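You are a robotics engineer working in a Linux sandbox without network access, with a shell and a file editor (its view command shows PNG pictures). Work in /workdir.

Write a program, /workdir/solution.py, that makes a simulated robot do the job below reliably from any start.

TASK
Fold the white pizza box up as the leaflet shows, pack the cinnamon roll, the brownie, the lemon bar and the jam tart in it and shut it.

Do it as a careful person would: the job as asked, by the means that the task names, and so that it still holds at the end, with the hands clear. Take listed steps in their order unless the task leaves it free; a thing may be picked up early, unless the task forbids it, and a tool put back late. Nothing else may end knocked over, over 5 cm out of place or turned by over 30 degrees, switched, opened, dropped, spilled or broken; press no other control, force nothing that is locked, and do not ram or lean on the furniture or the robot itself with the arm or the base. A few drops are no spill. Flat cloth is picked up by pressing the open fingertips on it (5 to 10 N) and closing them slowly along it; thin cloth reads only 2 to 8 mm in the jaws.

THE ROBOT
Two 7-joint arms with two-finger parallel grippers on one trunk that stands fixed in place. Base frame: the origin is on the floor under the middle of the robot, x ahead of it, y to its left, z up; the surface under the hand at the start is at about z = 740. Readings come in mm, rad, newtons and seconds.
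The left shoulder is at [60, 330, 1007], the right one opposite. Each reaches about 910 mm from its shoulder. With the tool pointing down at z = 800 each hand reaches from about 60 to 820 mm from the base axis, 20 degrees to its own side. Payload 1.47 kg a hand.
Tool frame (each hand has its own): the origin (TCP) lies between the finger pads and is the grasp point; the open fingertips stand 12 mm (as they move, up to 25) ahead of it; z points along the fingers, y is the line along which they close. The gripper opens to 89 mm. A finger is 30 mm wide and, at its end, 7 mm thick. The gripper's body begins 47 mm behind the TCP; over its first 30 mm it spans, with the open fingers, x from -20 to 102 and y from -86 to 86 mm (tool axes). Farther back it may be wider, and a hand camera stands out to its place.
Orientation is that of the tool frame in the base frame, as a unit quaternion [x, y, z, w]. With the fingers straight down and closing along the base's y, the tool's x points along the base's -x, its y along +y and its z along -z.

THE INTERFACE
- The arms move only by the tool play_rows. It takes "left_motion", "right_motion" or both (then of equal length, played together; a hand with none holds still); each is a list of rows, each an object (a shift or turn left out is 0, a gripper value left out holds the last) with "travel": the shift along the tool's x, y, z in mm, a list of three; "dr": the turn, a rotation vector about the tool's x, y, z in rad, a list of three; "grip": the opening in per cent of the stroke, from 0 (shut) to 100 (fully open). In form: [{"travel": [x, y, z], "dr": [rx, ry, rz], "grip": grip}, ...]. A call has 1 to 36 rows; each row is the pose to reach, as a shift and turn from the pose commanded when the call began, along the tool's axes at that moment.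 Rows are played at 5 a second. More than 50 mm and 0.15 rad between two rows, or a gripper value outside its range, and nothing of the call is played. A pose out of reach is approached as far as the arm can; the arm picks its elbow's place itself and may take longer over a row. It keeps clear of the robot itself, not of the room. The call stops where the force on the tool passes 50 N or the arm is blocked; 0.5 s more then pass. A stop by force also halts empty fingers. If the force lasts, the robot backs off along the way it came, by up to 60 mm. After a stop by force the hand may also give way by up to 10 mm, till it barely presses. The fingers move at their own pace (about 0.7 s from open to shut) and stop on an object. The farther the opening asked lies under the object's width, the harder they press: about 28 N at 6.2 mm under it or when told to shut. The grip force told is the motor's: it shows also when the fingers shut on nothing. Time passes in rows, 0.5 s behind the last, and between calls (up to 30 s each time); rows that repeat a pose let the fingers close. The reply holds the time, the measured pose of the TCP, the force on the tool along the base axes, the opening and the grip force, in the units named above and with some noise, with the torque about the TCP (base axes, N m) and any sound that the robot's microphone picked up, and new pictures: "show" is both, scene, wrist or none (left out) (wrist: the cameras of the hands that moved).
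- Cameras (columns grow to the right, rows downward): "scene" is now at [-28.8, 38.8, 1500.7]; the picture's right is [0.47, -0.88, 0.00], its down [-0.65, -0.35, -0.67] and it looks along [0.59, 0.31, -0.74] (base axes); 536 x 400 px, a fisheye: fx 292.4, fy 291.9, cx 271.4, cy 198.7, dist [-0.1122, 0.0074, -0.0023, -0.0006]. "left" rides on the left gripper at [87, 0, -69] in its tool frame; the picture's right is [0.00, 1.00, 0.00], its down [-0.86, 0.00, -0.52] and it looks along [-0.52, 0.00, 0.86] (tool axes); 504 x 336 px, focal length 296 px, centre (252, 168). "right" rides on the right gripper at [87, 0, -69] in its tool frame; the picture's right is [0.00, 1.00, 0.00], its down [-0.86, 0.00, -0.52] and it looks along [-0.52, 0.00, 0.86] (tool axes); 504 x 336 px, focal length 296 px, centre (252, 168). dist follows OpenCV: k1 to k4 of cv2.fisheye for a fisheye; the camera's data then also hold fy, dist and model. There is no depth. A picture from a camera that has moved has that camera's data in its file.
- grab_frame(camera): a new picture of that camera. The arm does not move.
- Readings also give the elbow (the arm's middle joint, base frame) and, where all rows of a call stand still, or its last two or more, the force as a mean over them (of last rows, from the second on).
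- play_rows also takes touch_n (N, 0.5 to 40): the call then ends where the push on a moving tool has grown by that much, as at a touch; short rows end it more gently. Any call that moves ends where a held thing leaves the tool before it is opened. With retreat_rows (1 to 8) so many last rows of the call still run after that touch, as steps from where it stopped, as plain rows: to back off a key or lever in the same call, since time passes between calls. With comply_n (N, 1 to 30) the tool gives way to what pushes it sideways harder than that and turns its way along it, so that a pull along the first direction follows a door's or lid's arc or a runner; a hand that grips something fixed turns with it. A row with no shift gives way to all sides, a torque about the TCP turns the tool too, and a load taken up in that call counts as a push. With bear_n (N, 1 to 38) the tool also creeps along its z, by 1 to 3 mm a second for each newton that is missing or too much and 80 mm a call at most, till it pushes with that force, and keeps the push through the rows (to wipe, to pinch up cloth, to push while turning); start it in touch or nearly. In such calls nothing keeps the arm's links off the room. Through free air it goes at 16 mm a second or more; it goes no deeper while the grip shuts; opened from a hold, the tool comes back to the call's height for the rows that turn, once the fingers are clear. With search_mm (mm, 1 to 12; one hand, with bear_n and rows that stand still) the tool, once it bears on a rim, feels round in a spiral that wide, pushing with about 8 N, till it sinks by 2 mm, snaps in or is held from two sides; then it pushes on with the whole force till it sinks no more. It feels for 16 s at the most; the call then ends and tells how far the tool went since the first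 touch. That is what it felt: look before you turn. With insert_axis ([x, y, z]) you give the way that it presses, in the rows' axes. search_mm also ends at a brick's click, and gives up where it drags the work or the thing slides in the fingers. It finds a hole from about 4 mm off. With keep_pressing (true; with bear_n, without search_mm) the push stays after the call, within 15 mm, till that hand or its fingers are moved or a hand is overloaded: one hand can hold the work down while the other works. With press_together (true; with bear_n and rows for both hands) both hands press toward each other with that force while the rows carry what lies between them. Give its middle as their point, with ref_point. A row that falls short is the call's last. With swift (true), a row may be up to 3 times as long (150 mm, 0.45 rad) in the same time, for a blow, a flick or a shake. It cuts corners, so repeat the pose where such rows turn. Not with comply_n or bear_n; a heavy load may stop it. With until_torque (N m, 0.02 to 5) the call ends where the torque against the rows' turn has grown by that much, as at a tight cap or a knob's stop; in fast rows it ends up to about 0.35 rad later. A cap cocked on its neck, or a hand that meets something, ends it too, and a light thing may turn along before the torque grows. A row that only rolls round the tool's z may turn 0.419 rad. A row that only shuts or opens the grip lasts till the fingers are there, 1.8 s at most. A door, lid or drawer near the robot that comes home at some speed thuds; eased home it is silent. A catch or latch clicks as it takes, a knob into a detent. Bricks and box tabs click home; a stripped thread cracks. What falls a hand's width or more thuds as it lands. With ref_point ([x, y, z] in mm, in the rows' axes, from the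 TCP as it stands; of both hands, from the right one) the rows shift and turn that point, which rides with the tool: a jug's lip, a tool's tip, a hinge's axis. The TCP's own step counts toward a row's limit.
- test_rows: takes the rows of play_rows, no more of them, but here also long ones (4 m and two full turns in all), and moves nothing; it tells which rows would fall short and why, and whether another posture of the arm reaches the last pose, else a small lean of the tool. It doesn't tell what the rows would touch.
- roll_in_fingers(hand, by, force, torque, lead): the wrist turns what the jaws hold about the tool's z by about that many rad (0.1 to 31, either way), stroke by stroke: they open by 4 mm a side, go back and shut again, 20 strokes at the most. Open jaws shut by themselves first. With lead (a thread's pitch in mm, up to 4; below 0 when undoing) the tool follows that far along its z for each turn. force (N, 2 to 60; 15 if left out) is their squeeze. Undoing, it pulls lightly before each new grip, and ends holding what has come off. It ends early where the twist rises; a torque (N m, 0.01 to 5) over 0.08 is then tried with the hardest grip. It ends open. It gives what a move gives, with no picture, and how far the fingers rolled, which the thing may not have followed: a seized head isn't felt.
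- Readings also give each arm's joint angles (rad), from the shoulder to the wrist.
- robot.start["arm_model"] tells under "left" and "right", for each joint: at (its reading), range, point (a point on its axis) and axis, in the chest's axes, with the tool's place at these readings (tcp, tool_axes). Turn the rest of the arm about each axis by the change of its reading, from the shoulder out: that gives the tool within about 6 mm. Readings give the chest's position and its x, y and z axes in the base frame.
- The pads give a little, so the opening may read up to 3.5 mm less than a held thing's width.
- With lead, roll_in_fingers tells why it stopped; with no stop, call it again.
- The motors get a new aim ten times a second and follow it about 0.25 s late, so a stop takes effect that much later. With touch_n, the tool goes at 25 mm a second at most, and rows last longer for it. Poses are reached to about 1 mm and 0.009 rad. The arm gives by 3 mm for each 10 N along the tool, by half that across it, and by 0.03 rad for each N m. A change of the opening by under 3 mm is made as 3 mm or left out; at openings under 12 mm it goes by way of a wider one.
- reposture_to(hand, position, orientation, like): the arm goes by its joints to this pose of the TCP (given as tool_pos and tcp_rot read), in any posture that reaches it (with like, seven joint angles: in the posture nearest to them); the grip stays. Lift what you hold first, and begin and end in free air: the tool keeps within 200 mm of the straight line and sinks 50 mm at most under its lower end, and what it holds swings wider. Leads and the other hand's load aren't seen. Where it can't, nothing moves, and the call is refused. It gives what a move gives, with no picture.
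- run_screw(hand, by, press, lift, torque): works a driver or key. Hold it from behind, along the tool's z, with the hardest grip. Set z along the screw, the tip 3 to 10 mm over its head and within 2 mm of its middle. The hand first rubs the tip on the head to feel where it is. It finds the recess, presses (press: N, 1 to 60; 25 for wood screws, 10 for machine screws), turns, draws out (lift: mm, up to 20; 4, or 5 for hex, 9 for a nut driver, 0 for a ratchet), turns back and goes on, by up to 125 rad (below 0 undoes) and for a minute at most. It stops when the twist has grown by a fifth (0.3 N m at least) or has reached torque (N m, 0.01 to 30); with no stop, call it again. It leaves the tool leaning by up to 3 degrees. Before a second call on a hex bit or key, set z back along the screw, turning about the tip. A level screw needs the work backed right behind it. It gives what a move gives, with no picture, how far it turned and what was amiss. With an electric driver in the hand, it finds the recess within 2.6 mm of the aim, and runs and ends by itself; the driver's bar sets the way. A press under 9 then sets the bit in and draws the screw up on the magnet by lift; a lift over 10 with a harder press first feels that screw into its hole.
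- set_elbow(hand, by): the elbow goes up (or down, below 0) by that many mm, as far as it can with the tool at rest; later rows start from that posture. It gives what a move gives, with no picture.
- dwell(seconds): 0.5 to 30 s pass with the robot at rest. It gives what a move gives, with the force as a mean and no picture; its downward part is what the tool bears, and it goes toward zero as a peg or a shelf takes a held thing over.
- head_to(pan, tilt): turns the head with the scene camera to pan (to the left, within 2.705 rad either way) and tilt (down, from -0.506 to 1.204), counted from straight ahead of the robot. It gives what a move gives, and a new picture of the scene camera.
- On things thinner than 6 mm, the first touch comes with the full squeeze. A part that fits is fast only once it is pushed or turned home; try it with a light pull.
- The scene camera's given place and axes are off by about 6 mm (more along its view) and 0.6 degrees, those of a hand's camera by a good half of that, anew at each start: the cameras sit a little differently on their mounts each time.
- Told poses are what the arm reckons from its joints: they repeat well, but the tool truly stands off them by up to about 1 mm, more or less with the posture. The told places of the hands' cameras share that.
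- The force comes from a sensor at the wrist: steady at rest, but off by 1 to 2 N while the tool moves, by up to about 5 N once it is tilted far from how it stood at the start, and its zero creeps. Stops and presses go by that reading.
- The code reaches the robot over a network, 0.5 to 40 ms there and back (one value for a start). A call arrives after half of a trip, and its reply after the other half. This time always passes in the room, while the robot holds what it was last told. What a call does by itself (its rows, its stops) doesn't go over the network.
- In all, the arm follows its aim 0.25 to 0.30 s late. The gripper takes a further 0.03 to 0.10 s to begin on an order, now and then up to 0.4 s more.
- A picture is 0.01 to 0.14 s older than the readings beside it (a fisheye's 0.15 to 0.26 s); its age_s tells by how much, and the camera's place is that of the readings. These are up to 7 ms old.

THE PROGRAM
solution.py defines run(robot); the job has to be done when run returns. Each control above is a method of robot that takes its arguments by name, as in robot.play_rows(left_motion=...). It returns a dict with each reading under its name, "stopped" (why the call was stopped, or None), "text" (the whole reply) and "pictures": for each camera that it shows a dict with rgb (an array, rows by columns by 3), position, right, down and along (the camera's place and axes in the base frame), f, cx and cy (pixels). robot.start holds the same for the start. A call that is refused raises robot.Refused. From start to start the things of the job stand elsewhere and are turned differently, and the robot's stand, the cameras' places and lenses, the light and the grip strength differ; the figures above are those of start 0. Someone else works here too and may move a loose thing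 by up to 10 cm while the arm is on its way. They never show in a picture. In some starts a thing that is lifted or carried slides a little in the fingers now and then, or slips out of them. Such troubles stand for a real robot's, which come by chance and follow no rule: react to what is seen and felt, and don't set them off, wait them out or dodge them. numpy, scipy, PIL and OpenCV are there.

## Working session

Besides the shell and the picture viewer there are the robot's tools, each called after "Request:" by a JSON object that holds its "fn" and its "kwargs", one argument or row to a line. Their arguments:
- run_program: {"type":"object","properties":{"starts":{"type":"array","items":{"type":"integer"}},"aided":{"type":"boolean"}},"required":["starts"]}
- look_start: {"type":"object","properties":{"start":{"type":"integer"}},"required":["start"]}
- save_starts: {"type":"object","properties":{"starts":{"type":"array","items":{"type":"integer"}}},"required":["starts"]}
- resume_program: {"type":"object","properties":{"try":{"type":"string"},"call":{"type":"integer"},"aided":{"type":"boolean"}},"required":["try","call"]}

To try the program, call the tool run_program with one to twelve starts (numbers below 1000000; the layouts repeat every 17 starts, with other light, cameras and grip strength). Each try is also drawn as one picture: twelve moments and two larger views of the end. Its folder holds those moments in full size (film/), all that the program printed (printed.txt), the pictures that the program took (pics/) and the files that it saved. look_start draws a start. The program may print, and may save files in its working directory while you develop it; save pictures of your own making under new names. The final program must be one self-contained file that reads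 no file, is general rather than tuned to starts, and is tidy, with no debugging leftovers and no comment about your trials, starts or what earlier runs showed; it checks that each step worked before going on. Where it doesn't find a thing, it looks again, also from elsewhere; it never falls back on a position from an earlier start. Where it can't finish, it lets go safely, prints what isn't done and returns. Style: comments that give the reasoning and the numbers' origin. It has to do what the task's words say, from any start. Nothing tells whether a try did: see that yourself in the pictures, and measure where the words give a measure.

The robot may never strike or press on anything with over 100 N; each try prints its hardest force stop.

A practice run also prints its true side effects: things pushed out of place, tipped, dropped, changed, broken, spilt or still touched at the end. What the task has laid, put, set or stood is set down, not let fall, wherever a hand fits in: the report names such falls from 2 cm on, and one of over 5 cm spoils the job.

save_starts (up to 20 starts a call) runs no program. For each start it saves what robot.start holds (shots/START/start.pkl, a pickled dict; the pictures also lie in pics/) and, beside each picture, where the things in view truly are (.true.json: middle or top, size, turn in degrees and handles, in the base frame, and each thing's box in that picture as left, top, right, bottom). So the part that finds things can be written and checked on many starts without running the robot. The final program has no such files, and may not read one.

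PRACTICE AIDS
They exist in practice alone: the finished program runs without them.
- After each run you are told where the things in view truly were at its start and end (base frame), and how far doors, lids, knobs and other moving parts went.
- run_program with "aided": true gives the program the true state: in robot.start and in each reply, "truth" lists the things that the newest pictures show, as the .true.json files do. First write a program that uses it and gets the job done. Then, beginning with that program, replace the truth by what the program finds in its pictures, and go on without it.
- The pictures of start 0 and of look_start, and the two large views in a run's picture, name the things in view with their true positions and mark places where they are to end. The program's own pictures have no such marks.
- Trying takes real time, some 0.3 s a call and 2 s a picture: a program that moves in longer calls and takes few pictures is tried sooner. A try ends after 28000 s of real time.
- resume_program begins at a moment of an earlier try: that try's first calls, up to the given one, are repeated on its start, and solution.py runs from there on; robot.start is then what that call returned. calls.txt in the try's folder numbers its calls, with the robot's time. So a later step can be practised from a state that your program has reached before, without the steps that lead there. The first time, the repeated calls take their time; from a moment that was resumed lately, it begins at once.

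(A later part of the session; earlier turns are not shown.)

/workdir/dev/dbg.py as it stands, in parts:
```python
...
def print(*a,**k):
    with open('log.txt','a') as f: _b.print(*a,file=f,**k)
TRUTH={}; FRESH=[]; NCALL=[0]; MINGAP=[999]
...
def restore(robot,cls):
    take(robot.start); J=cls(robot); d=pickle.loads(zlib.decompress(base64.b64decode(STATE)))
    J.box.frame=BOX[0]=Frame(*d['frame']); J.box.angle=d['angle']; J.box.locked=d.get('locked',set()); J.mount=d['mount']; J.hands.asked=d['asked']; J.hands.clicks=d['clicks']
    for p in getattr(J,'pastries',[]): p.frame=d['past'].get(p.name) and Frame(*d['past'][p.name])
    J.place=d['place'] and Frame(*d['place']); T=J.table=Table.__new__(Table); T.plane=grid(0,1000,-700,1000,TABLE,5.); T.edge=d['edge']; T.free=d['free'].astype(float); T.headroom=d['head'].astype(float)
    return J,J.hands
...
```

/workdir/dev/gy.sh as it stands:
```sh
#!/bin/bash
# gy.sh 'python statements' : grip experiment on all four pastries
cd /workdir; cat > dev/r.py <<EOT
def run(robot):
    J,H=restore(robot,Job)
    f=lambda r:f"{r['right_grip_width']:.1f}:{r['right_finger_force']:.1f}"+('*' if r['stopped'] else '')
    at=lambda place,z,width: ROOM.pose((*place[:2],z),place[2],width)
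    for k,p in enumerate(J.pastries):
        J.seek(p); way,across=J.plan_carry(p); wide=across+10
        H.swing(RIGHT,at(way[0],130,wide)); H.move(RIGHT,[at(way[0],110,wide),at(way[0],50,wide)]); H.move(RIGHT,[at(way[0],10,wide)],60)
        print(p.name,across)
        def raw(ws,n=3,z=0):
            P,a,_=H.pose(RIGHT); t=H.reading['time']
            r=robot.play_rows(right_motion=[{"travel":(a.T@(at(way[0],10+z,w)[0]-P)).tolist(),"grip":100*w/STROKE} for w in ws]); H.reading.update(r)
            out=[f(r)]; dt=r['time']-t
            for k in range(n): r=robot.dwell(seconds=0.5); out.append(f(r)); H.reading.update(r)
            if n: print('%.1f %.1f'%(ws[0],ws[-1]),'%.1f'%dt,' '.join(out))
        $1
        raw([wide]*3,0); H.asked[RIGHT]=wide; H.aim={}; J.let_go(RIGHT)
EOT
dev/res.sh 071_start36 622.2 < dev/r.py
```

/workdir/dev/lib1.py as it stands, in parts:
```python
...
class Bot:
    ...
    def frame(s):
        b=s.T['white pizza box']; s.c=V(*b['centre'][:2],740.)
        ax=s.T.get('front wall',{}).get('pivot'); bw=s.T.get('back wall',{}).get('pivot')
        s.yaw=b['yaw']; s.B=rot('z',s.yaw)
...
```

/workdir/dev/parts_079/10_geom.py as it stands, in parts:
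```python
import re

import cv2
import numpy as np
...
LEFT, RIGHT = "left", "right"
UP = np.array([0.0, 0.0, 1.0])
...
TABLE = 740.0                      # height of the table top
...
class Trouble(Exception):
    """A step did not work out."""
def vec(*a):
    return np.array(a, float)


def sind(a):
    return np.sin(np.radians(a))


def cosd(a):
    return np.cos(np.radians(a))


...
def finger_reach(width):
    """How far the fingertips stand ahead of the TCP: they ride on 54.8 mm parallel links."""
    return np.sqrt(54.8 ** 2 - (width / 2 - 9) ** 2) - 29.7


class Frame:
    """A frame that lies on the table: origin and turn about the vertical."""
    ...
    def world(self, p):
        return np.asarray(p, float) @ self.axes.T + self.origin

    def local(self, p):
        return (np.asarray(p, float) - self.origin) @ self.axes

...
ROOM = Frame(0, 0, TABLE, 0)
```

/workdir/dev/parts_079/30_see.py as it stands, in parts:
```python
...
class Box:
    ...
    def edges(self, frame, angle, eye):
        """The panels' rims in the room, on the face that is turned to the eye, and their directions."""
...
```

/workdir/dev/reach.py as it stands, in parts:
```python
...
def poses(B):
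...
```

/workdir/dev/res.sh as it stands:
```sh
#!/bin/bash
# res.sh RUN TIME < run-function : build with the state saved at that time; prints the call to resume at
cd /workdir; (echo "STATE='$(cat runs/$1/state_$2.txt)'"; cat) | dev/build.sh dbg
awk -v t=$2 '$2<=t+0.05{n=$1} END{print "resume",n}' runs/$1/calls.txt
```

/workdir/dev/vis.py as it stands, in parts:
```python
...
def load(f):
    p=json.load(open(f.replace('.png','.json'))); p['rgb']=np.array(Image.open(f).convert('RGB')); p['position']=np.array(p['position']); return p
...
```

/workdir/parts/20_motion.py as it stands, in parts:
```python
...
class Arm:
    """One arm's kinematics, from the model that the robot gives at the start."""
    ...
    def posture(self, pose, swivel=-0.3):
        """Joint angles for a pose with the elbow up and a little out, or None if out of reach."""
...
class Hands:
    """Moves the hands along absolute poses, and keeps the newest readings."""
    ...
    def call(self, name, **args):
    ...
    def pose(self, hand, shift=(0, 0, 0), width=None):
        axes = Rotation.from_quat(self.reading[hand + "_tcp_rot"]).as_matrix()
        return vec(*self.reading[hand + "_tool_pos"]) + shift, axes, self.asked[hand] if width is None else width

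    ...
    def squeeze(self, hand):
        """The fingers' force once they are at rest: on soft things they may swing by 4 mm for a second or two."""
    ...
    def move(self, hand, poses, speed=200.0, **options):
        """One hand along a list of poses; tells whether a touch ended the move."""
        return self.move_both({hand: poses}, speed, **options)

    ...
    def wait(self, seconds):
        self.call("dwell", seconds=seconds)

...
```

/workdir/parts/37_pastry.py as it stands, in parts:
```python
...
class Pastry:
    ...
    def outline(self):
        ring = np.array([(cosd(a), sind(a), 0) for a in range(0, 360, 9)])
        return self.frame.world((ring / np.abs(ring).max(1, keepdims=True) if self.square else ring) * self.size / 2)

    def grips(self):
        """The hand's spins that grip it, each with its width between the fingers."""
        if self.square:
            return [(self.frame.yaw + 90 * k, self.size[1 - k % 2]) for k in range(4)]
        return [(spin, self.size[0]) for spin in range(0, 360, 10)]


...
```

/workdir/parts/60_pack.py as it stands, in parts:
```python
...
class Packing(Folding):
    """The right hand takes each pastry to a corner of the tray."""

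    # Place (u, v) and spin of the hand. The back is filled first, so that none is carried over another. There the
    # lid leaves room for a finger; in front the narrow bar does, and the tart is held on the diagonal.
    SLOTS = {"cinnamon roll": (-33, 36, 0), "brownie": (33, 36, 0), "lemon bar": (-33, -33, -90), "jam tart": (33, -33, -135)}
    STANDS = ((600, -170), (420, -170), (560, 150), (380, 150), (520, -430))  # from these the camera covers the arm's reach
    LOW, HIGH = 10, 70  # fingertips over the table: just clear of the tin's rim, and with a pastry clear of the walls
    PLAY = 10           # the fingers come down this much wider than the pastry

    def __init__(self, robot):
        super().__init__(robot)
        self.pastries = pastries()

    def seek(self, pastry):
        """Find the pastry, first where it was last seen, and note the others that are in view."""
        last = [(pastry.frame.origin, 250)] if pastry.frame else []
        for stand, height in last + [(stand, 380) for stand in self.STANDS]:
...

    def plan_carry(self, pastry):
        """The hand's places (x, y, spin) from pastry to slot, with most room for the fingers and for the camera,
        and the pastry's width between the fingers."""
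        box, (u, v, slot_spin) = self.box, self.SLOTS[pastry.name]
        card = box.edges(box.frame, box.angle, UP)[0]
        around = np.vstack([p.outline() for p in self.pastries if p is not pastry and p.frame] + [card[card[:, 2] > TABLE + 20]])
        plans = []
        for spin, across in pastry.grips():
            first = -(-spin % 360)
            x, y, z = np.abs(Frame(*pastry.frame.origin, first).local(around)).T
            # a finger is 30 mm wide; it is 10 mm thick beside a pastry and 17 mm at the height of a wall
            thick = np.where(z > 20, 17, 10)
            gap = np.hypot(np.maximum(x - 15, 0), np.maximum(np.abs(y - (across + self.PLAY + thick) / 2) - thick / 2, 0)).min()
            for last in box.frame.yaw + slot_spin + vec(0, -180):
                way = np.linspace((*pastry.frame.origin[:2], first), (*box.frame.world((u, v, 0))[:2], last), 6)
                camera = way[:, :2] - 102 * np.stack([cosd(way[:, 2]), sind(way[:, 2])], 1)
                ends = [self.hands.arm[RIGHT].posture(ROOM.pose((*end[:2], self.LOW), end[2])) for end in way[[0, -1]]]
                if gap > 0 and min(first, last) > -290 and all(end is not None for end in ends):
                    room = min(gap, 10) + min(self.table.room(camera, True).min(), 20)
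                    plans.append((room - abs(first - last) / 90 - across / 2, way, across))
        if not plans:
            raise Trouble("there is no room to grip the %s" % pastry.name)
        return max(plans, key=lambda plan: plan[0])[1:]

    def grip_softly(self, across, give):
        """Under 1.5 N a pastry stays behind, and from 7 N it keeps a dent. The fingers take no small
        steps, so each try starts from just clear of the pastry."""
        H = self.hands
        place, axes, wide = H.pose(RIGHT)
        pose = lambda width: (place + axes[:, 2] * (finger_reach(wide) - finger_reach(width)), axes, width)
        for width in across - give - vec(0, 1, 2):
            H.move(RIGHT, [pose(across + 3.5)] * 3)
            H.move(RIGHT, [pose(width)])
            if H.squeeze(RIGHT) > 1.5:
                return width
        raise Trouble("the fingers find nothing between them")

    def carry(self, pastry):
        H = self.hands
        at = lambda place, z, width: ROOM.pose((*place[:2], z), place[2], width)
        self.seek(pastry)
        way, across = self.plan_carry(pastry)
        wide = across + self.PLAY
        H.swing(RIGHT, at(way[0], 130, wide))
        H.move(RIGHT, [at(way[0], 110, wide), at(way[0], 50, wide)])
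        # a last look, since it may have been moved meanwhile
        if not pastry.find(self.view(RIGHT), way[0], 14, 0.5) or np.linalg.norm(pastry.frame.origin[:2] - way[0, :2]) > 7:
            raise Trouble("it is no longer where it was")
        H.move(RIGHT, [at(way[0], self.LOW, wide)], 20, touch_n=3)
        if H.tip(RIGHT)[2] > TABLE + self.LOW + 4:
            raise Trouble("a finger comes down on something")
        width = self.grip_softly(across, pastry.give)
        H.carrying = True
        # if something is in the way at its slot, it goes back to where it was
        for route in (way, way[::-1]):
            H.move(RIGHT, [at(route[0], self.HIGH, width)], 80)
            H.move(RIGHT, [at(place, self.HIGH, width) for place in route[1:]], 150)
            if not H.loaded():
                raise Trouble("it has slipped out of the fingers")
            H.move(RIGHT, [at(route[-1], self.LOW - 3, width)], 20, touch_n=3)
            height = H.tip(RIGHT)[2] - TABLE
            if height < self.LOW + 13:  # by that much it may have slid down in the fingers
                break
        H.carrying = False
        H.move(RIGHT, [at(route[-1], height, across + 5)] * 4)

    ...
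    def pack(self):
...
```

```bash
cd /workdir; for d in runs/085_*; do grep -B1 "carry:1259 .* r tip" $d/calls.log | grep -A1 "grip_softly" | grep -v "^--" | sed -E 's/ +/ /g; s/gap [0-9]+//; s/\[ /[/g' | cut -c1-95 | paste - - | grep "r tip.*r tip" | sed "s/^/${d: -2} /"; done; echo; for d in runs/085_*; do grep "grip_softly:1236" $d/calls.log | sed -E 's/ +/ /g; s/\[ /[/g' | awk '{printf "%s %s %s | ", $10,$14,$16"/"$18}'; echo; done
```

```text
56 336 grip_softly:1237 t=694  r tip [19.5 -226. 10.9] F [-0.3 0.3 3.4] w 44.4 g 3 	337 carry:1259 t=695  r tip [18.5 -225.5 70.6] F [-0.2 0.2 0.6] w 45.5 g 0 STOP stopped in row 

9.4] 0. w/g | 9.6] 0.1] 42.0/3 | 10.2] 0.2] 41.2/4 | 11.1] -0.5] 47.2/2 | 
9.9] 0.8] 39.2/16 | 9.6] 0.4] 42.1/2 | 10.4] 0.6] 41.3/4 | 9.2] 0.4] 46.7/3 | 
10.9] 2.5] 45.2/3 | 10.2] 0.9] 45.2/3 | 9.5] 0.6] 42.0/4 | 10. -0.1 w/g | 10.3] 0.9] 46.1/8 | 
9.7] -0.1] 44.7/2 | 10.3] 0.1] 42.0/4 | 9.7] 0. w/g | 11.1] -0.5] 46.8/4 | 
10.3] -0.3] 43.6/3 | 9.9] 0.1] 42.4/3 | 9.5] 0.3] 41.2/3 | 10.2] -0.1] 46.4/3 | 
10.1] -0.2] 44.1/3 | 9.9] -0.2] 42.0/3 | 9.8] 0. w/g | 11.1] 3.1] 47.3/5 | 
10.1] 0.3] 42.1/2 | 10.6] 0.4] 41.1/4 | 11.3] 0. w/g | 
10.1] 0.4] 44.4/2 | 9.5] 0.2] 42.0/3 | 10.1] 0.2] 41.1/3 | 10.5] 0.1] 47.3/3 | 
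9.7] 0.6] 43.9/3 | 9.8] 0.2] 42.5/2 | 10.2] 0.3] 41.3/2 | 10.3] -0.1] 48.5/2 | 10.3] 0.3] 46.3/4 | 
10.2] -0.2] 44.4/7 | 9.4] 0. w/g | 9.8] 0.3] 41.1/3 | 9.5] -0.4] 45.2/0 | 
10.3] -0.7] 43.2/9 | 9.5] -0.3] 42.0/2 | 9.4] -0.5] 41.1/3 | 9.3] -1.1] 46.8/2 | 
9.6] -0.4] 39.6/14 | 9.7] -0.3] 42.4/3 | 9.9] -0.2] 41.2/3 | 10.8] -0.1] 47.6/4 | 
```

```bash
cd /workdir; sed -i 's/f=lambda r:f"{r\[.right_grip_width.\]:.1f}:{r\[.right_finger_force.\]:.1f}"/f=lambda r:f"{r['"'"'right_grip_width'"'"']:.1f}:{r['"'"'right_finger_force'"'"']:.1f}({r['"'"'right_force'"'"'][2]:.0f})"/' dev/gy.sh; grep -n "f=lambda" dev/gy.sh; dev/gy.sh 'w=across-p.give
        for n in range(4):
            raw([across+3.5]*3,0); raw([w],2); raw([w],3,-1.5); raw([w],4,15); raw([w]*2,0,0.5)'
```

```text
6:    f=lambda r:f"{r['right_grip_width']:.1f}:{r['right_finger_force']:.1f}({r['right_force'][2]:.0f})"+('*' if r['stopped'] else '')
resume 338
```

Request:
{"fn": "resume_program", "kwargs": {
  "try": "071_start36",
  "call": 338,
  "aided": true
}}

```text
start 36: the program ran to its end; ended at 893 s after 260 calls; force stops 0; side effects: none; picture: runs/086_start36/film.png
truly, at the start (base frame, mm): white pizza box middle [435.0, 121.0, 741.0], turned 8.0 degrees; cinnamon roll middle [687.0, -223.0, 758.0], turned -152.0 degrees; white pizza box inside top [434.0, 122.0, 743.0], turned 8.0 degrees; brownie middle [582.0, -182.0, 755.0], turned -147.0 degrees; lemon bar middle [646.0, -148.0, 755.0], turned -156.0 degrees; jam tart middle [623.0, -257.0, 754.0], turned -152.0 degrees; white pizza box right side middle [539.0, 135.0, 741.0], turned to 0.0 degrees (shut 90.0, open 0.0); white pizza box front wall middle [450.0, 12.0, 741.0], turned to -0.0 degrees (shut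 90.0, open 0.0); white pizza box back wall middle [420.0, 230.0, 741.0], turned to -0.0 degrees (shut 90.0, open 0.0); white pizza box left side middle [330.0, 106.0, 741.0], turned to 0.0 degrees (shut 90.0, open 0.0); white pizza box wall top middle [453.0, -15.0, 741.0], turned to -0.0 degrees (shut 90.0, open 0.0); white pizza box right front ear middle [554.0, 24.0, 741.0], turned to -0.0 degrees (shut 90.0, open 0.0); white pizza box right back ear middle [524.0, 244.0, 741.0], turned to 0.0 degrees (shut 90.0, open 0.0); white pizza box inner wall middle [457.0, -41.0, 741.0], turned to 0.0 degrees (shut 90.0, open 0.0); white pizza box left front ear middle [346.0, -5.0, 741.0], turned to -0.0 degrees (shut 90.0, open 0.0); white pizza box left back ear middle [316.0, 215.0, 741.0], turned to 0.0 degrees (shut 90.0, open 0.0)
truly, at the end (base frame, mm): white pizza box middle [385.0, 185.0, 741.0], turned 0.0 degrees; cinnamon roll middle [687.0, -221.0, 758.0], turned -153.0 degrees; white pizza box inside top [385.0, 187.0, 743.0], turned 0.0 degrees; brownie middle [581.0, -181.0, 755.0], turned -147.0 degrees; lemon bar middle [646.0, -150.0, 755.0], turned -156.0 degrees; jam tart middle [622.0, -258.0, 754.0], turned -154.0 degrees; baking tin middle [634.0, -203.0, 744.0], turned -152.0 degrees; white pizza box lid flap middle [384.0, 435.0, 888.0], turned to 61.5 degrees (shut 90.0, open 0.0); white pizza box left lid wing middle [309.0, 365.0, 836.0], turned to 93.9 degrees (shut 90.0, open 0.0); white pizza box lid middle [384.0, 374.0, 820.0], turned to -0.2 degrees (shut 90.0, open 0.0); white pizza box right lid wing middle [461.0, 365.0, 836.0], turned to 92.9 degrees (shut 90.0, open 0.0); white pizza box back wall middle [385.0, 290.0, 756.0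], turned to 37.6 degrees (shut 90.0, open 0.0); white pizza box left back ear middle [329.0, 271.0, 765.0], turned to 84.6 degrees (shut 90.0, open 0.0); white pizza box right back ear middle [440.0, 271.0, 765.0], turned to 84.9 degrees (shut 90.0, open 0.0); white pizza box right front ear middle [437.0, 102.0, 765.0], turned to 89.6 degrees (shut 90.0, open 0.0); white pizza box wall top middle [385.0, 101.0, 789.0], turned to 89.0 degrees (shut 90.0, open 0.0)
truly, parts that move: white pizza box right side turns from 90 (shut) to 0 (open) degrees: 0 at the start, 0 to 89.3 on the way, 89.3 at the end; white pizza box front wall turns from 90 (shut) to 0 (open) degrees: -0 at the start, -0 to 89.4 on the way, 89.4 at the end; white pizza box back wall turns from 90 (shut) to 0 (open) degrees: -0 at the start, -0 to 37.6 on the way, 37.6 at the end; white pizza box left side turns from 90 (shut) to 0 (open) degrees: 0 at the start, 0 to 0 on the way, 0 at the end; white pizza box wall top turns from 90 (shut) to 0 (open) degrees: -0 at the start, -0 to 89 on the way, 89 at the end; white pizza box right front ear turns from 90 (shut) to 0 (open) degrees: -0 at the start, -0 to 89.6 on the way, 89.6 at the end; white pizza box right back ear turns from 90 (shut) to 0 (open) degrees: 0 at the start, 0 to 84.9 on the way, 84.9 at the end; white pizza box inner wall turns from 90 (shut) to 0 (open) degrees: 0 at the start, 0 to 90.1 on the way, 90.1 at the end
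```

```bash
cd /workdir; cut -d' ' -f4- runs/086_start36/log.txt | grep . | paste -d'|' - - - | cut -c1-220
```

```text
44.0:6.6(-0) 42.9:3.2(-0) 42.9:2.4(-0)|42.9:2.9(2) 42.9:3.3(2) 42.9:3.4(2) 42.9:2.7(2)|42.9:2.8(-0) 42.9:2.5(-1) 42.9:2.8(-0) 42.9:3.1(-0) 42.9:2.8(-0)
44.9:4.3(-1) 44.4:1.5(-0) 44.4:2.2(-0)|44.4:2.7(2) 44.4:2.6(2) 44.4:2.4(3) 44.4:3.0(2)|44.4:1.5(-0) 44.4:2.0(-0) 44.4:2.0(-0) 44.4:1.8(-0) 44.4:2.4(-0)
44.0:2.3(2) 44.0:2.0(2) 44.0:2.8(2)|44.0:2.1(3) 44.0:1.7(3) 44.4:2.2(3) 44.4:1.8(3)|44.0:2.3(-0) 44.0:2.8(-0) 44.0:1.8(-0) 44.0:2.0(-0) 44.0:2.1(-0)
43.6:5.4(-0) 42.5:3.0(-0) 42.5:2.5(-0)|42.9:3.6(2) 42.9:3.2(3) 42.9:3.7(3) 42.9:3.4(3)|42.9:3.0(-0) 42.9:3.4(-0) 42.9:2.8(-0) 42.9:2.8(-0) 42.9:3.3(-0)
42.0:2.7(0) 42.0:2.6(0) 42.0:2.4(0)|42.0:2.1(2) 42.0:2.7(2) 42.0:2.5(3) 42.0:2.5(2)|42.0:2.5(-0) 42.0:2.0(-0) 42.0:2.3(-0) 42.0:3.1(-0) 42.0:2.6(-0)
42.0:2.5(0) 42.0:2.8(0) 42.0:2.9(0)|42.0:2.8(2) 42.0:2.2(3) 42.0:2.8(3) 42.0:2.8(2)|42.0:2.7(-0) 42.0:2.3(-1) 42.0:2.4(-1) 42.0:2.8(-0) 42.0:2.2(-1)
41.6:2.8(0) 41.6:2.7(0) 41.6:2.3(0)|41.6:2.8(2) 42.0:2.5(2) 42.0:3.1(2) 42.0:3.0(3)|41.6:2.0(-0) 41.6:2.3(-1) 41.6:2.6(-0) 41.6:2.6(-1) 41.6:2.4(-0)
41.6:3.3(1) 41.6:2.6(2) 41.6:2.5(2)|41.6:3.1(4) 41.6:3.0(3) 42.0:2.8(3) 42.0:3.0(3)|41.6:2.9(-0) 41.6:2.1(-0) 41.6:2.4(-0) 41.6:2.3(-0) 41.6:2.4(-0)
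49.5:0.1(0)* 41.1:3.8(0) 41.1:4.0(0)|41.1:3.8(2) 41.1:3.6(2) 41.1:3.9(2) 41.1:2.8(3)|41.1:3.4(-0) 41.1:3.4(-0) 41.1:3.3(-0) 41.1:3.4(-0) 41.1:3.2(-0)
41.1:3.1(0) 41.1:3.0(0) 41.1:3.1(0)|41.1:3.2(2) 41.1:3.6(2) 41.1:3.3(3) 41.1:2.6(2)|41.1:3.2(-1) 41.1:2.7(-1) 41.1:2.6(-1) 41.1:3.1(-0) 41.1:3.0(-1)
41.1:3.3(0) 41.1:2.7(0) 41.1:2.5(0)|41.1:2.9(0) 41.1:3.0(0) 41.1:3.2(1) 41.1:2.7(1)|41.1:2.7(-0) 41.1:2.3(-0) 41.1:2.7(-0) 41.1:2.8(-0) 41.1:2.2(-0)
41.1:3.1(0) 41.1:3.3(0) 41.1:3.2(0)|41.1:2.9(0) 41.1:2.9(0) 41.1:2.4(0) 41.1:2.8(0)|41.1:2.5(-0) 41.1:2.5(-0) 41.1:3.1(-0) 41.1:2.6(-0) 41.1:2.6(-0)
48.0:0.9(0) 46.0:3.0(1) 46.0:3.5(1)|46.0:3.6(3) 46.0:3.3(3) 46.0:3.9(3) 46.0:2.8(3)|46.0:3.3(-0) 46.0:3.0(-0) 46.0:2.6(0) 46.0:2.9(-0) 46.0:3.6(-0)
47.3:4.0(0) 46.9:2.1(0) 46.9:2.2(0)|46.9:2.2(2) 46.9:2.5(2) 46.9:2.6(3) 46.9:2.7(3)|46.9:1.9(-0) 46.9:2.3(-0) 46.9:2.3(-0) 46.9:2.6(-0) 46.9:1.7(-0)
46.9:2.7(0) 46.9:2.4(0) 46.9:2.6(0)|46.9:2.7(2) 46.9:2.7(2) 46.9:2.6(3) 46.9:3.6(3)|46.9:2.3(-0) 46.9:2.7(-0) 46.9:2.4(-0) 46.9:2.3(-0) 46.9:2.3(-0)
45.1:4.0(0) 45.1:3.8(0) 45.1:3.8(0)|45.5:3.9(2) 45.5:3.3(3) 45.5:4.3(3) 45.5:4.4(3)|45.1:3.7(-0) 45.1:3.6(-0) 45.1:3.0(-0) 45.1:3.8(-0) 45.1:3.5(-0)
```

```bash
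cd /workdir; ls shots | head -30 | tr '\n' ' '; cat > dev/p62.py <<'EOF'
import pickle,sys,glob
src=''.join(open(f).read() for f in sorted(glob.glob('/workdir/parts/*.py')))
exec(src)
st=pickle.load(open('/workdir/shots/11/start.pkl','rb'))
A=Arm(st,RIGHT); np.set_printoptions(precision=2,suppress=True)
print(A.limits.T)
for xy in ((526,-277),(392,228),(458,228),(350,-160),(690,-220),(400,-370)):
    print(xy)
    for z in (10,130):
        print('  ',z,' '.join('%d:%s'%(s,'--' if (q:=A.posture(ROOM.pose((*xy,z),s))) is None else '%.1f'%q[6]) for s in range(0,-360,-20)))
EOF
python3 dev/p62.py
```

```text
0 1 10 11 12 13 14 15 16 2 3 4 5 6 7 8 9 [[-3.05 -2.02 -3.05 -0.05 -3.05 -1.66 -3.05]
 [ 3.05  2.06  3.05  3.16  3.05  3.11  3.05]]
(526, -277)
   10 0:2.9 -20:-2.8 -40:-2.5 -60:-2.1 -80:-1.8 -100:-1.4 -120:-1.1 -140:-0.7 -160:-0.4 -180:-0.0 -200:0.3 -220:0.7 -240:1.0 -260:1.4 -280:1.7 -300:2.1 -320:2.4 -340:2.8
   130 0:-- -20:-2.7 -40:-2.4 -60:-2.0 -80:-1.7 -100:-1.3 -120:-1.0 -140:-0.6 -160:-0.3 -180:0.1 -200:0.4 -220:0.8 -240:1.1 -260:1.5 -280:1.8 -300:2.2 -320:2.5 -340:2.9
(392, 228)
   10 0:-2.3 -20:-1.9 -40:-1.6 -60:-1.2 -80:-0.9 -100:-0.5 -120:-0.2 -140:0.2 -160:0.5 -180:0.9 -200:1.2 -220:1.6 -240:1.9 -260:2.3 -280:2.6 -300:2.8 -320:-2.7 -340:-2.6
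   130 0:-2.2 -20:-1.9 -40:-1.5 -60:-1.2 -80:-0.8 -100:-0.5 -120:-0.1 -140:0.2 -160:0.6 -180:0.9 -200:1.3 -220:1.6 -240:2.0 -260:2.3 -280:2.7 -300:2.8 -320:-2.9 -340:-2.6
(458, 228)
   10 0:-2.3 -20:-2.0 -40:-1.6 -60:-1.3 -80:-0.9 -100:-0.6 -120:-0.2 -140:0.1 -160:0.5 -180:0.8 -200:1.2 -220:1.5 -240:1.9 -260:2.2 -280:2.6 -300:2.9 -320:-2.8 -340:-2.7
   130 0:-2.3 -20:-1.9 -40:-1.6 -60:-1.2 -80:-0.9 -100:-0.5 -120:-0.2 -140:0.2 -160:0.5 -180:0.9 -200:1.2 -220:1.6 -240:1.9 -260:2.2 -280:2.6 -300:2.8 -320:-2.8 -340:-2.6
(350, -160)
   10 0:-2.6 -20:-2.3 -40:-1.9 -60:-1.6 -80:-1.2 -100:-0.9 -120:-0.5 -140:-0.2 -160:0.2 -180:0.5 -200:0.9 -220:1.2 -240:1.6 -260:1.9 -280:2.3 -300:2.6 -320:-- -340:-2.9
   130 0:-2.5 -20:-2.1 -40:-1.8 -60:-1.5 -80:-1.1 -100:-0.8 -120:-0.4 -140:-0.1 -160:0.3 -180:0.6 -200:1.0 -220:1.3 -240:1.7 -260:2.0 -280:2.4 -300:2.7 -320:2.9 -340:-2.8
(690, -220)
   10 0:-2.9 -20:-2.8 -40:-2.4 -60:-2.1 -80:-1.7 -100:-1.4 -120:-1.0 -140:-0.7 -160:-0.3 -180:0.0 -200:0.4 -220:0.7 -240:1.1 -260:1.4 -280:1.8 -300:2.1 -320:2.5 -340:2.8
   130 0:-2.9 -20:-2.7 -40:-2.4 -60:-2.0 -80:-1.7 -100:-1.3 -120:-1.0 -140:-0.6 -160:-0.3 -180:0.1 -200:0.4 -220:0.8 -240:1.1 -260:1.5 -280:1.8 -300:2.2 -320:2.5 -340:2.9
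(400, -370)
   10 0:-- -20:-2.9 -40:-2.6 -60:-2.2 -80:-1.9 -100:-1.5 -120:-1.2 -140:-0.8 -160:-0.5 -180:-0.1 -200:0.2 -220:0.6 -240:0.9 -260:1.3 -280:1.6 -300:2.0 -320:2.3 -340:2.7
   130 0:-2.9 -20:-2.8 -40:-2.5 -60:-2.1 -80:-1.8 -100:-1.4 -120:-1.1 -140:-0.7 -160:-0.4 -180:-0.0 -200:0.3 -220:0.7 -240:1.0 -260:1.4 -280:1.7 -300:2.1 -320:2.4 -340:2.8
```

```bash
cd /workdir; python3 - <<'EOF'
def sub(path, old, new):
    s=open(path).read(); assert s.count(old)==1,(path,old,s.count(old)); open(path,'w').write(s.replace(old,new))
P='parts/60_pack.py'
s=open(P).read()
a=s.index('    def plan_carry'); b=s.index('    def carry(')
s=s[:a]+'''    def plan_carry(self, pastry):
        """The hand's places (x, y, spin) from pastry to slot, with most room for the fingers and for the camera;
        the pastry's width between the fingers; and the opening to come down with, 10 mm wider where there is room."""
        box, (u, v, slot_spin) = self.box, self.SLOTS[pastry.name]
        card = box.edges(box.frame, box.angle, UP)[0]
        around = np.vstack([p.outline() for p in self.pastries if p is not pastry and p.frame] + [card[card[:, 2] > TABLE + 20]])
        plans = []
        for (spin, across), play, last in product(pastry.grips(), (10, 4), box.frame.yaw + slot_spin + vec(0, -180)):
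            first, wide = -(-spin % 360), across + play
            x, y, z = np.abs(Frame(*pastry.frame.origin, first).local(around)).T
            # a finger is 30 mm wide; it is 10 mm thick beside a pastry and 17 mm at the height of a wall
            thick = np.where(z > 20, 17, 10)
            gap = np.hypot(np.maximum(x - 15, 0), np.maximum(np.abs(y - (wide + thick) / 2) - thick / 2, 0)).min()
            way = np.linspace((*pastry.frame.origin[:2], first), (*box.frame.world((u, v, 0))[:2], last), 6)
            camera = way[:, :2] - 102 * np.stack([cosd(way[:, 2]), sind(way[:, 2])], 1)
            if gap > 0 and first > -300:
                room = 2 * play + min(gap, 10) + min(self.table.room(camera, True).min(), 20)
                plans.append((room - abs(first - last) / 90 - across / 2, way, across, wide))
        for _, way, across, wide in sorted(plans, key=lambda plan: -plan[0]):
            ends = [self.hands.arm[RIGHT].posture(ROOM.pose((*end[:2], z), end[2])) for end in way[[0, -1]] for z in (self.LOW, 130)]
            # the wrist rolls to 3.05 rad, and needs some of that to spare since the elbow wanders
            if all(joints is not None and abs(joints[6]) < 2.6 for joints in ends):
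                return way, across, wide
        raise Trouble("there is no room to grip the %s" % pastry.name)

    def grip_softly(self, across, give):
        """Under 1.5 N a pastry stays behind, and from 7 N it keeps a dent. The fingers take no small
        steps, so each try starts from just clear of the pastry. It is judged with the pastry lifted by 3 mm."""
        H = self.hands
        place, axes, wide = H.pose(RIGHT)
        pose = lambda width, up=0: (place + axes[:, 2] * (finger_reach(wide) - finger_reach(width) - up), axes, width)
        for width in across - give - vec(0, 1, 2):
            H.move(RIGHT, [pose(across + 4)] * 3)
            H.move(RIGHT, [pose(width)])
            H.wait(1)
            H.move(RIGHT, [pose(width, 3)])
            if H.squeeze(RIGHT) > 1.5:
                return width
        raise Trouble("the fingers find nothing between them")

'''+s[b:]
open(P,'w').write(s)
sub(P,'''    PLAY = 10           # the fingers come down this much wider than the pastry
''','')
sub(P,'''        way, across = self.plan_carry(pastry)
        wide = across + self.PLAY
''','''        way, across, wide = self.plan_carry(pastry)
''')
sub('parts/10_geom.py','import re\n','import re\nfrom itertools import product\n')
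EOF
sed -i 's/way,across=J.plan_carry(p); wide=across+10/way,across,wide=J.plan_carry(p)/' dev/gy.sh
cat > dev/drop.sh <<'XEOF'
#!/bin/bash
# drop.sh RUN TIME '{name: v or ("t", fraction)}' : pack with a simulated slip of each named pastry
cd /workdir; cat > dev/r.py <<EOT
DROPS=$3
_mv=Hands.move
def _move(self,hand,poses,speed=200.0,**o):
    p=CUR[0]
    if self.carrying and speed==150 and len(poses)==5 and DROPS.get(p.name[:3]):
        d=DROPS[p.name[:3]].pop(0); a=self.pose(RIGHT); b=poses[-1]; B=JOB[0].box.frame
        va,vb=B.local(a[0])[1],B.local(b[0])[1]
        t=d if 0<=d<=1 else (d-va)/(vb-va)
        r=Rotation.from_matrix(a[1].T@poses[0][1]).as_rotvec()*5
        mid=lambda t,w:(a[0]+(b[0]-a[0])*t,a[1]@Rotation.from_rotvec(r*t).as_matrix(),w)
        L=np.linalg.norm(b[0]-a[0]); self.carrying=False
        _mv(self,hand,[mid(t/2,a[2]),mid(t,a[2]),mid(t+25/L,a[2]+25),mid(t+50/L,a[2]+25)],150); self.wait(1)
        self.call('grab_frame',camera='scene'); self.call('grab_frame',camera='right'); x=TRUTH[p.name]
        print('  DROPPED',p.name,d,'at',B.local(x['centre']),'yaw',x.get('yaw'),'tilt',x.get('tilt'),x in FRESH)
        self.carrying=True; raise Trouble('simulated slip')
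    return _mv(self,hand,poses,speed,**o)
Hands.move=_move
def run(robot):
    J,H=restore(robot,Job)
    try: J.pack()
    except Trouble as t: print('FAILED',t)
EOT
dev/res.sh $1 $2 < dev/r.py
XEOF
chmod +x dev/drop.sh; dev/drop.sh 071_start36 622.2 '{"cin":[0.1,-150,-60],"bro":[0.1,-150,-60],"lem":[0.1,-150],"jam":[0.1,-150]}'
```

```text
resume 338
```

Request:
{"fn": "resume_program", "kwargs": {
  "try": "071_start36",
  "call": 338,
  "aided": true
}}

```text
start 36: the program ran to its end; ended at 1223 s after 515 calls; force stops 0; side effects: bakebox roll bun was dropped, not set down; bakebox tart was dropped, not set down; cinnamon roll was let fall 6 cm into its place; jam tart was let fall 6 cm into its place; picture: runs/087_start36/film.png
truly, at the start (base frame, mm): white pizza box middle [435.0, 121.0, 741.0], turned 8.0 degrees; cinnamon roll middle [687.0, -223.0, 758.0], turned -152.0 degrees; white pizza box inside top [434.0, 122.0, 743.0], turned 8.0 degrees; brownie middle [582.0, -182.0, 755.0], turned -147.0 degrees; lemon bar middle [646.0, -148.0, 755.0], turned -156.0 degrees; jam tart middle [623.0, -257.0, 754.0], turned -152.0 degrees; white pizza box right side middle [539.0, 135.0, 741.0], turned to 0.0 degrees (shut 90.0, open 0.0); white pizza box front wall middle [450.0, 12.0, 741.0], turned to -0.0 degrees (shut 90.0, open 0.0); white pizza box back wall middle [420.0, 230.0, 741.0], turned to -0.0 degrees (shut 90.0, open 0.0); white pizza box left side middle [330.0, 106.0, 741.0], turned to 0.0 degrees (shut 90.0, open 0.0); white pizza box wall top middle [453.0, -15.0, 741.0], turned to -0.0 degrees (shut 90.0, open 0.0); white pizza box right front ear middle [554.0, 24.0, 741.0], turned to -0.0 degrees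 (shut 90.0, open 0.0); white pizza box right back ear middle [524.0, 244.0, 741.0], turned to 0.0 degrees (shut 90.0, open 0.0); white pizza box inner wall middle [457.0, -41.0, 741.0], turned to 0.0 degrees (shut 90.0, open 0.0); white pizza box left front ear middle [346.0, -5.0, 741.0], turned to -0.0 degrees (shut 90.0, open 0.0); white pizza box left back ear middle [316.0, 215.0, 741.0], turned to 0.0 degrees (shut 90.0, open 0.0)
truly, at the end (base frame, mm): white pizza box middle [385.0, 185.0, 741.0], turned 0.0 degrees; white pizza box inside top [385.0, 187.0, 743.0], turned 0.0 degrees; brownie middle [431.0, 159.0, 766.0], turned -91.0 degrees; lemon bar middle [351.0, 151.0, 754.0], turned -180.0 degrees; jam tart middle [421.0, 41.0, 750.0], turned -157.0 degrees; white pizza box left side middle [303.0, 185.0, 765.0], turned to 89.1 degrees (shut 90.0, open 0.0); white pizza box lid flap middle [384.0, 438.0, 885.0], turned to 61.5 degrees (shut 90.0, open 0.0); white pizza box wall top middle [385.0, 102.0, 789.0], turned to 89.0 degrees (shut 90.0, open 0.0); white pizza box left back ear middle [329.0, 271.0, 765.0], turned to 84.5 degrees (shut 90.0, open 0.0); white pizza box left lid wing middle [309.0, 367.0, 834.0], turned to 93.9 degrees (shut 90.0, open 0.0); white pizza box inner wall middle [385.0, 105.0, 765.0], turned to 90.1 degrees (shut 90.0, open 0.0); white pizza box front wall middle [385.0, 98.0, 765.0], turned to 89.4 degrees (shut 90.0, open 0.0); white pizza box back wall middle [385.0, 291.0, 756.0], turned to 36.7 degrees (shut 90.0, open 0.0); white pizza box right back ear middle [440.0, 271.0, 765.0], turned to 84.7 degrees (shut 90.0, open 0.0); white pizza box right side middle [467.0, 185.0, 765.0], turned to 89.3 degrees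 (shut 90.0, open 0.0); white pizza box lid middle [384.0, 375.0, 818.0], turned to -0.5 degrees (shut 90.0, open 0.0)
truly, parts that move: white pizza box right side turns from 90 (shut) to 0 (open) degrees: 0 at the start, 0 to 89.3 on the way, 89.3 at the end; white pizza box front wall turns from 90 (shut) to 0 (open) degrees: -0 at the start, -0 to 89.4 on the way, 89.4 at the end; white pizza box back wall turns from 90 (shut) to 0 (open) degrees: -0 at the start, -0 to 37.6 on the way, 36.7 at the end; white pizza box left side turns from 90 (shut) to 0 (open) degrees: 0 at the start, 0 to 89.1 on the way, 89.1 at the end; white pizza box wall top turns from 90 (shut) to 0 (open) degrees: -0 at the start, -0 to 89 on the way, 89 at the end; white pizza box right front ear turns from 90 (shut) to 0 (open) degrees: -0 at the start, -0 to 89.6 on the way, 89.6 at the end; white pizza box right back ear turns from 90 (shut) to 0 (open) degrees: 0 at the start, 0 to 84.9 on the way, 84.7 at the end; white pizza box inner wall turns from 90 (shut) to 0 (open) degrees: 0 at the start, 0 to 90.1 on the way, 90.1 at the end
```

```bash
cd /workdir; grep -v "^---\|left the\|simulated" runs/087_start36/log.txt | cut -c1-170
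```

```text
  grip cinnamon roll across 51.0 ask 43.5 is 42.9 F 3.0 off [-0.7 -0.7]
  DROPPED cinnamon roll 0.1 at [ 290.2 -431.7   18. ] yaw -175.0 tilt 170 True
  tray []
Packing the cinnamon roll: the cinnamon roll is not to be seen
  tray []
Packing the cinnamon roll: the cinnamon roll is not to be seen
  tray []
Packing the cinnamon roll: the cinnamon roll is not to be seen
  tray []
Packing the cinnamon roll: the cinnamon roll is not to be seen
  tray []
  grip brownie across 46.0 ask 41.0 is 41.6 F 2.4 off [ 0.8 -0.8]
  DROPPED brownie 0.1 at [ 181.8 -333.1   19. ] yaw -149.0 tilt 8 True
  tray []
  grip brownie across 46.0 ask 41.0 is 42.0 F 3.6 off [1.6 0.2]
  DROPPED brownie -150 at [ 111.7 -164.    11. ] yaw 148.0 tilt 0 True
  tray []
  grip brownie across 46.0 ask 41.0 is 42.0 F 2.4 off [ 0.7 -1. ]
  DROPPED brownie -60 at [ 72.  -64.9  61. ] yaw 164.0 tilt 3 True
  tray []
Packing the brownie: there is no room to grip the brownie
  tray []
Packing the brownie: there is no room to grip the brownie
  tray []
  grip lemon bar across 42.0 ask 40.2 is 41.1 F 3.4 off [0.5 1. ]
  DROPPED lemon bar 0.1 at [ 222.6 -296.6   19. ] yaw -158.0 tilt 17 True
  tray []
  grip lemon bar across 42.0 ask 40.2 is 41.6 F 3.1 off [1.1 0.4]
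  DROPPED lemon bar -150 at [  74.7 -144.9   11. ] yaw -168.0 tilt 0 True
  tray []
Packing the lemon bar: a finger comes down on something
  tray []
  grip lemon bar across 42.0 ask 40.2 is 40.5 F 1.7 off [0.6 0.9]
  tray [('lem', -34.0, -33.0)]
  grip jam tart across 52.0 ask 45.5 is 46.0 F 2.4 off [1.3 0.1]
  DROPPED jam tart 0.1 at [ 208.4 -387.5   14. ] yaw -154.0 tilt 0 True
  tray [('lem', -34.0, -33.0)]
  grip jam tart across 52.0 ask 45.5 is 46.0 F 2.8 off [-0.3 -1.1]
  DROPPED jam tart -150 at [  84.4 -139.    10. ] yaw -160.0 tilt 0 True
  tray [('lem', -34.0, -33.0)]
  grip jam tart across 52.0 ask 45.5 is 46.0 F 2.6 off [-0.4 -2.3]
  tray [('lem', -34.0, -33.0)]
Packing the jam tart: it is no longer where it was
  tray [('lem', -34.0, -33.0)]
  grip jam tart across 52.0 ask 45.5 is 46.4 F 2.4 off [1.2 0.9]
  tray [('lem', -34.0, -33.0)]
FAILED still outside the box: cinnamon roll, brownie, jam tart
```

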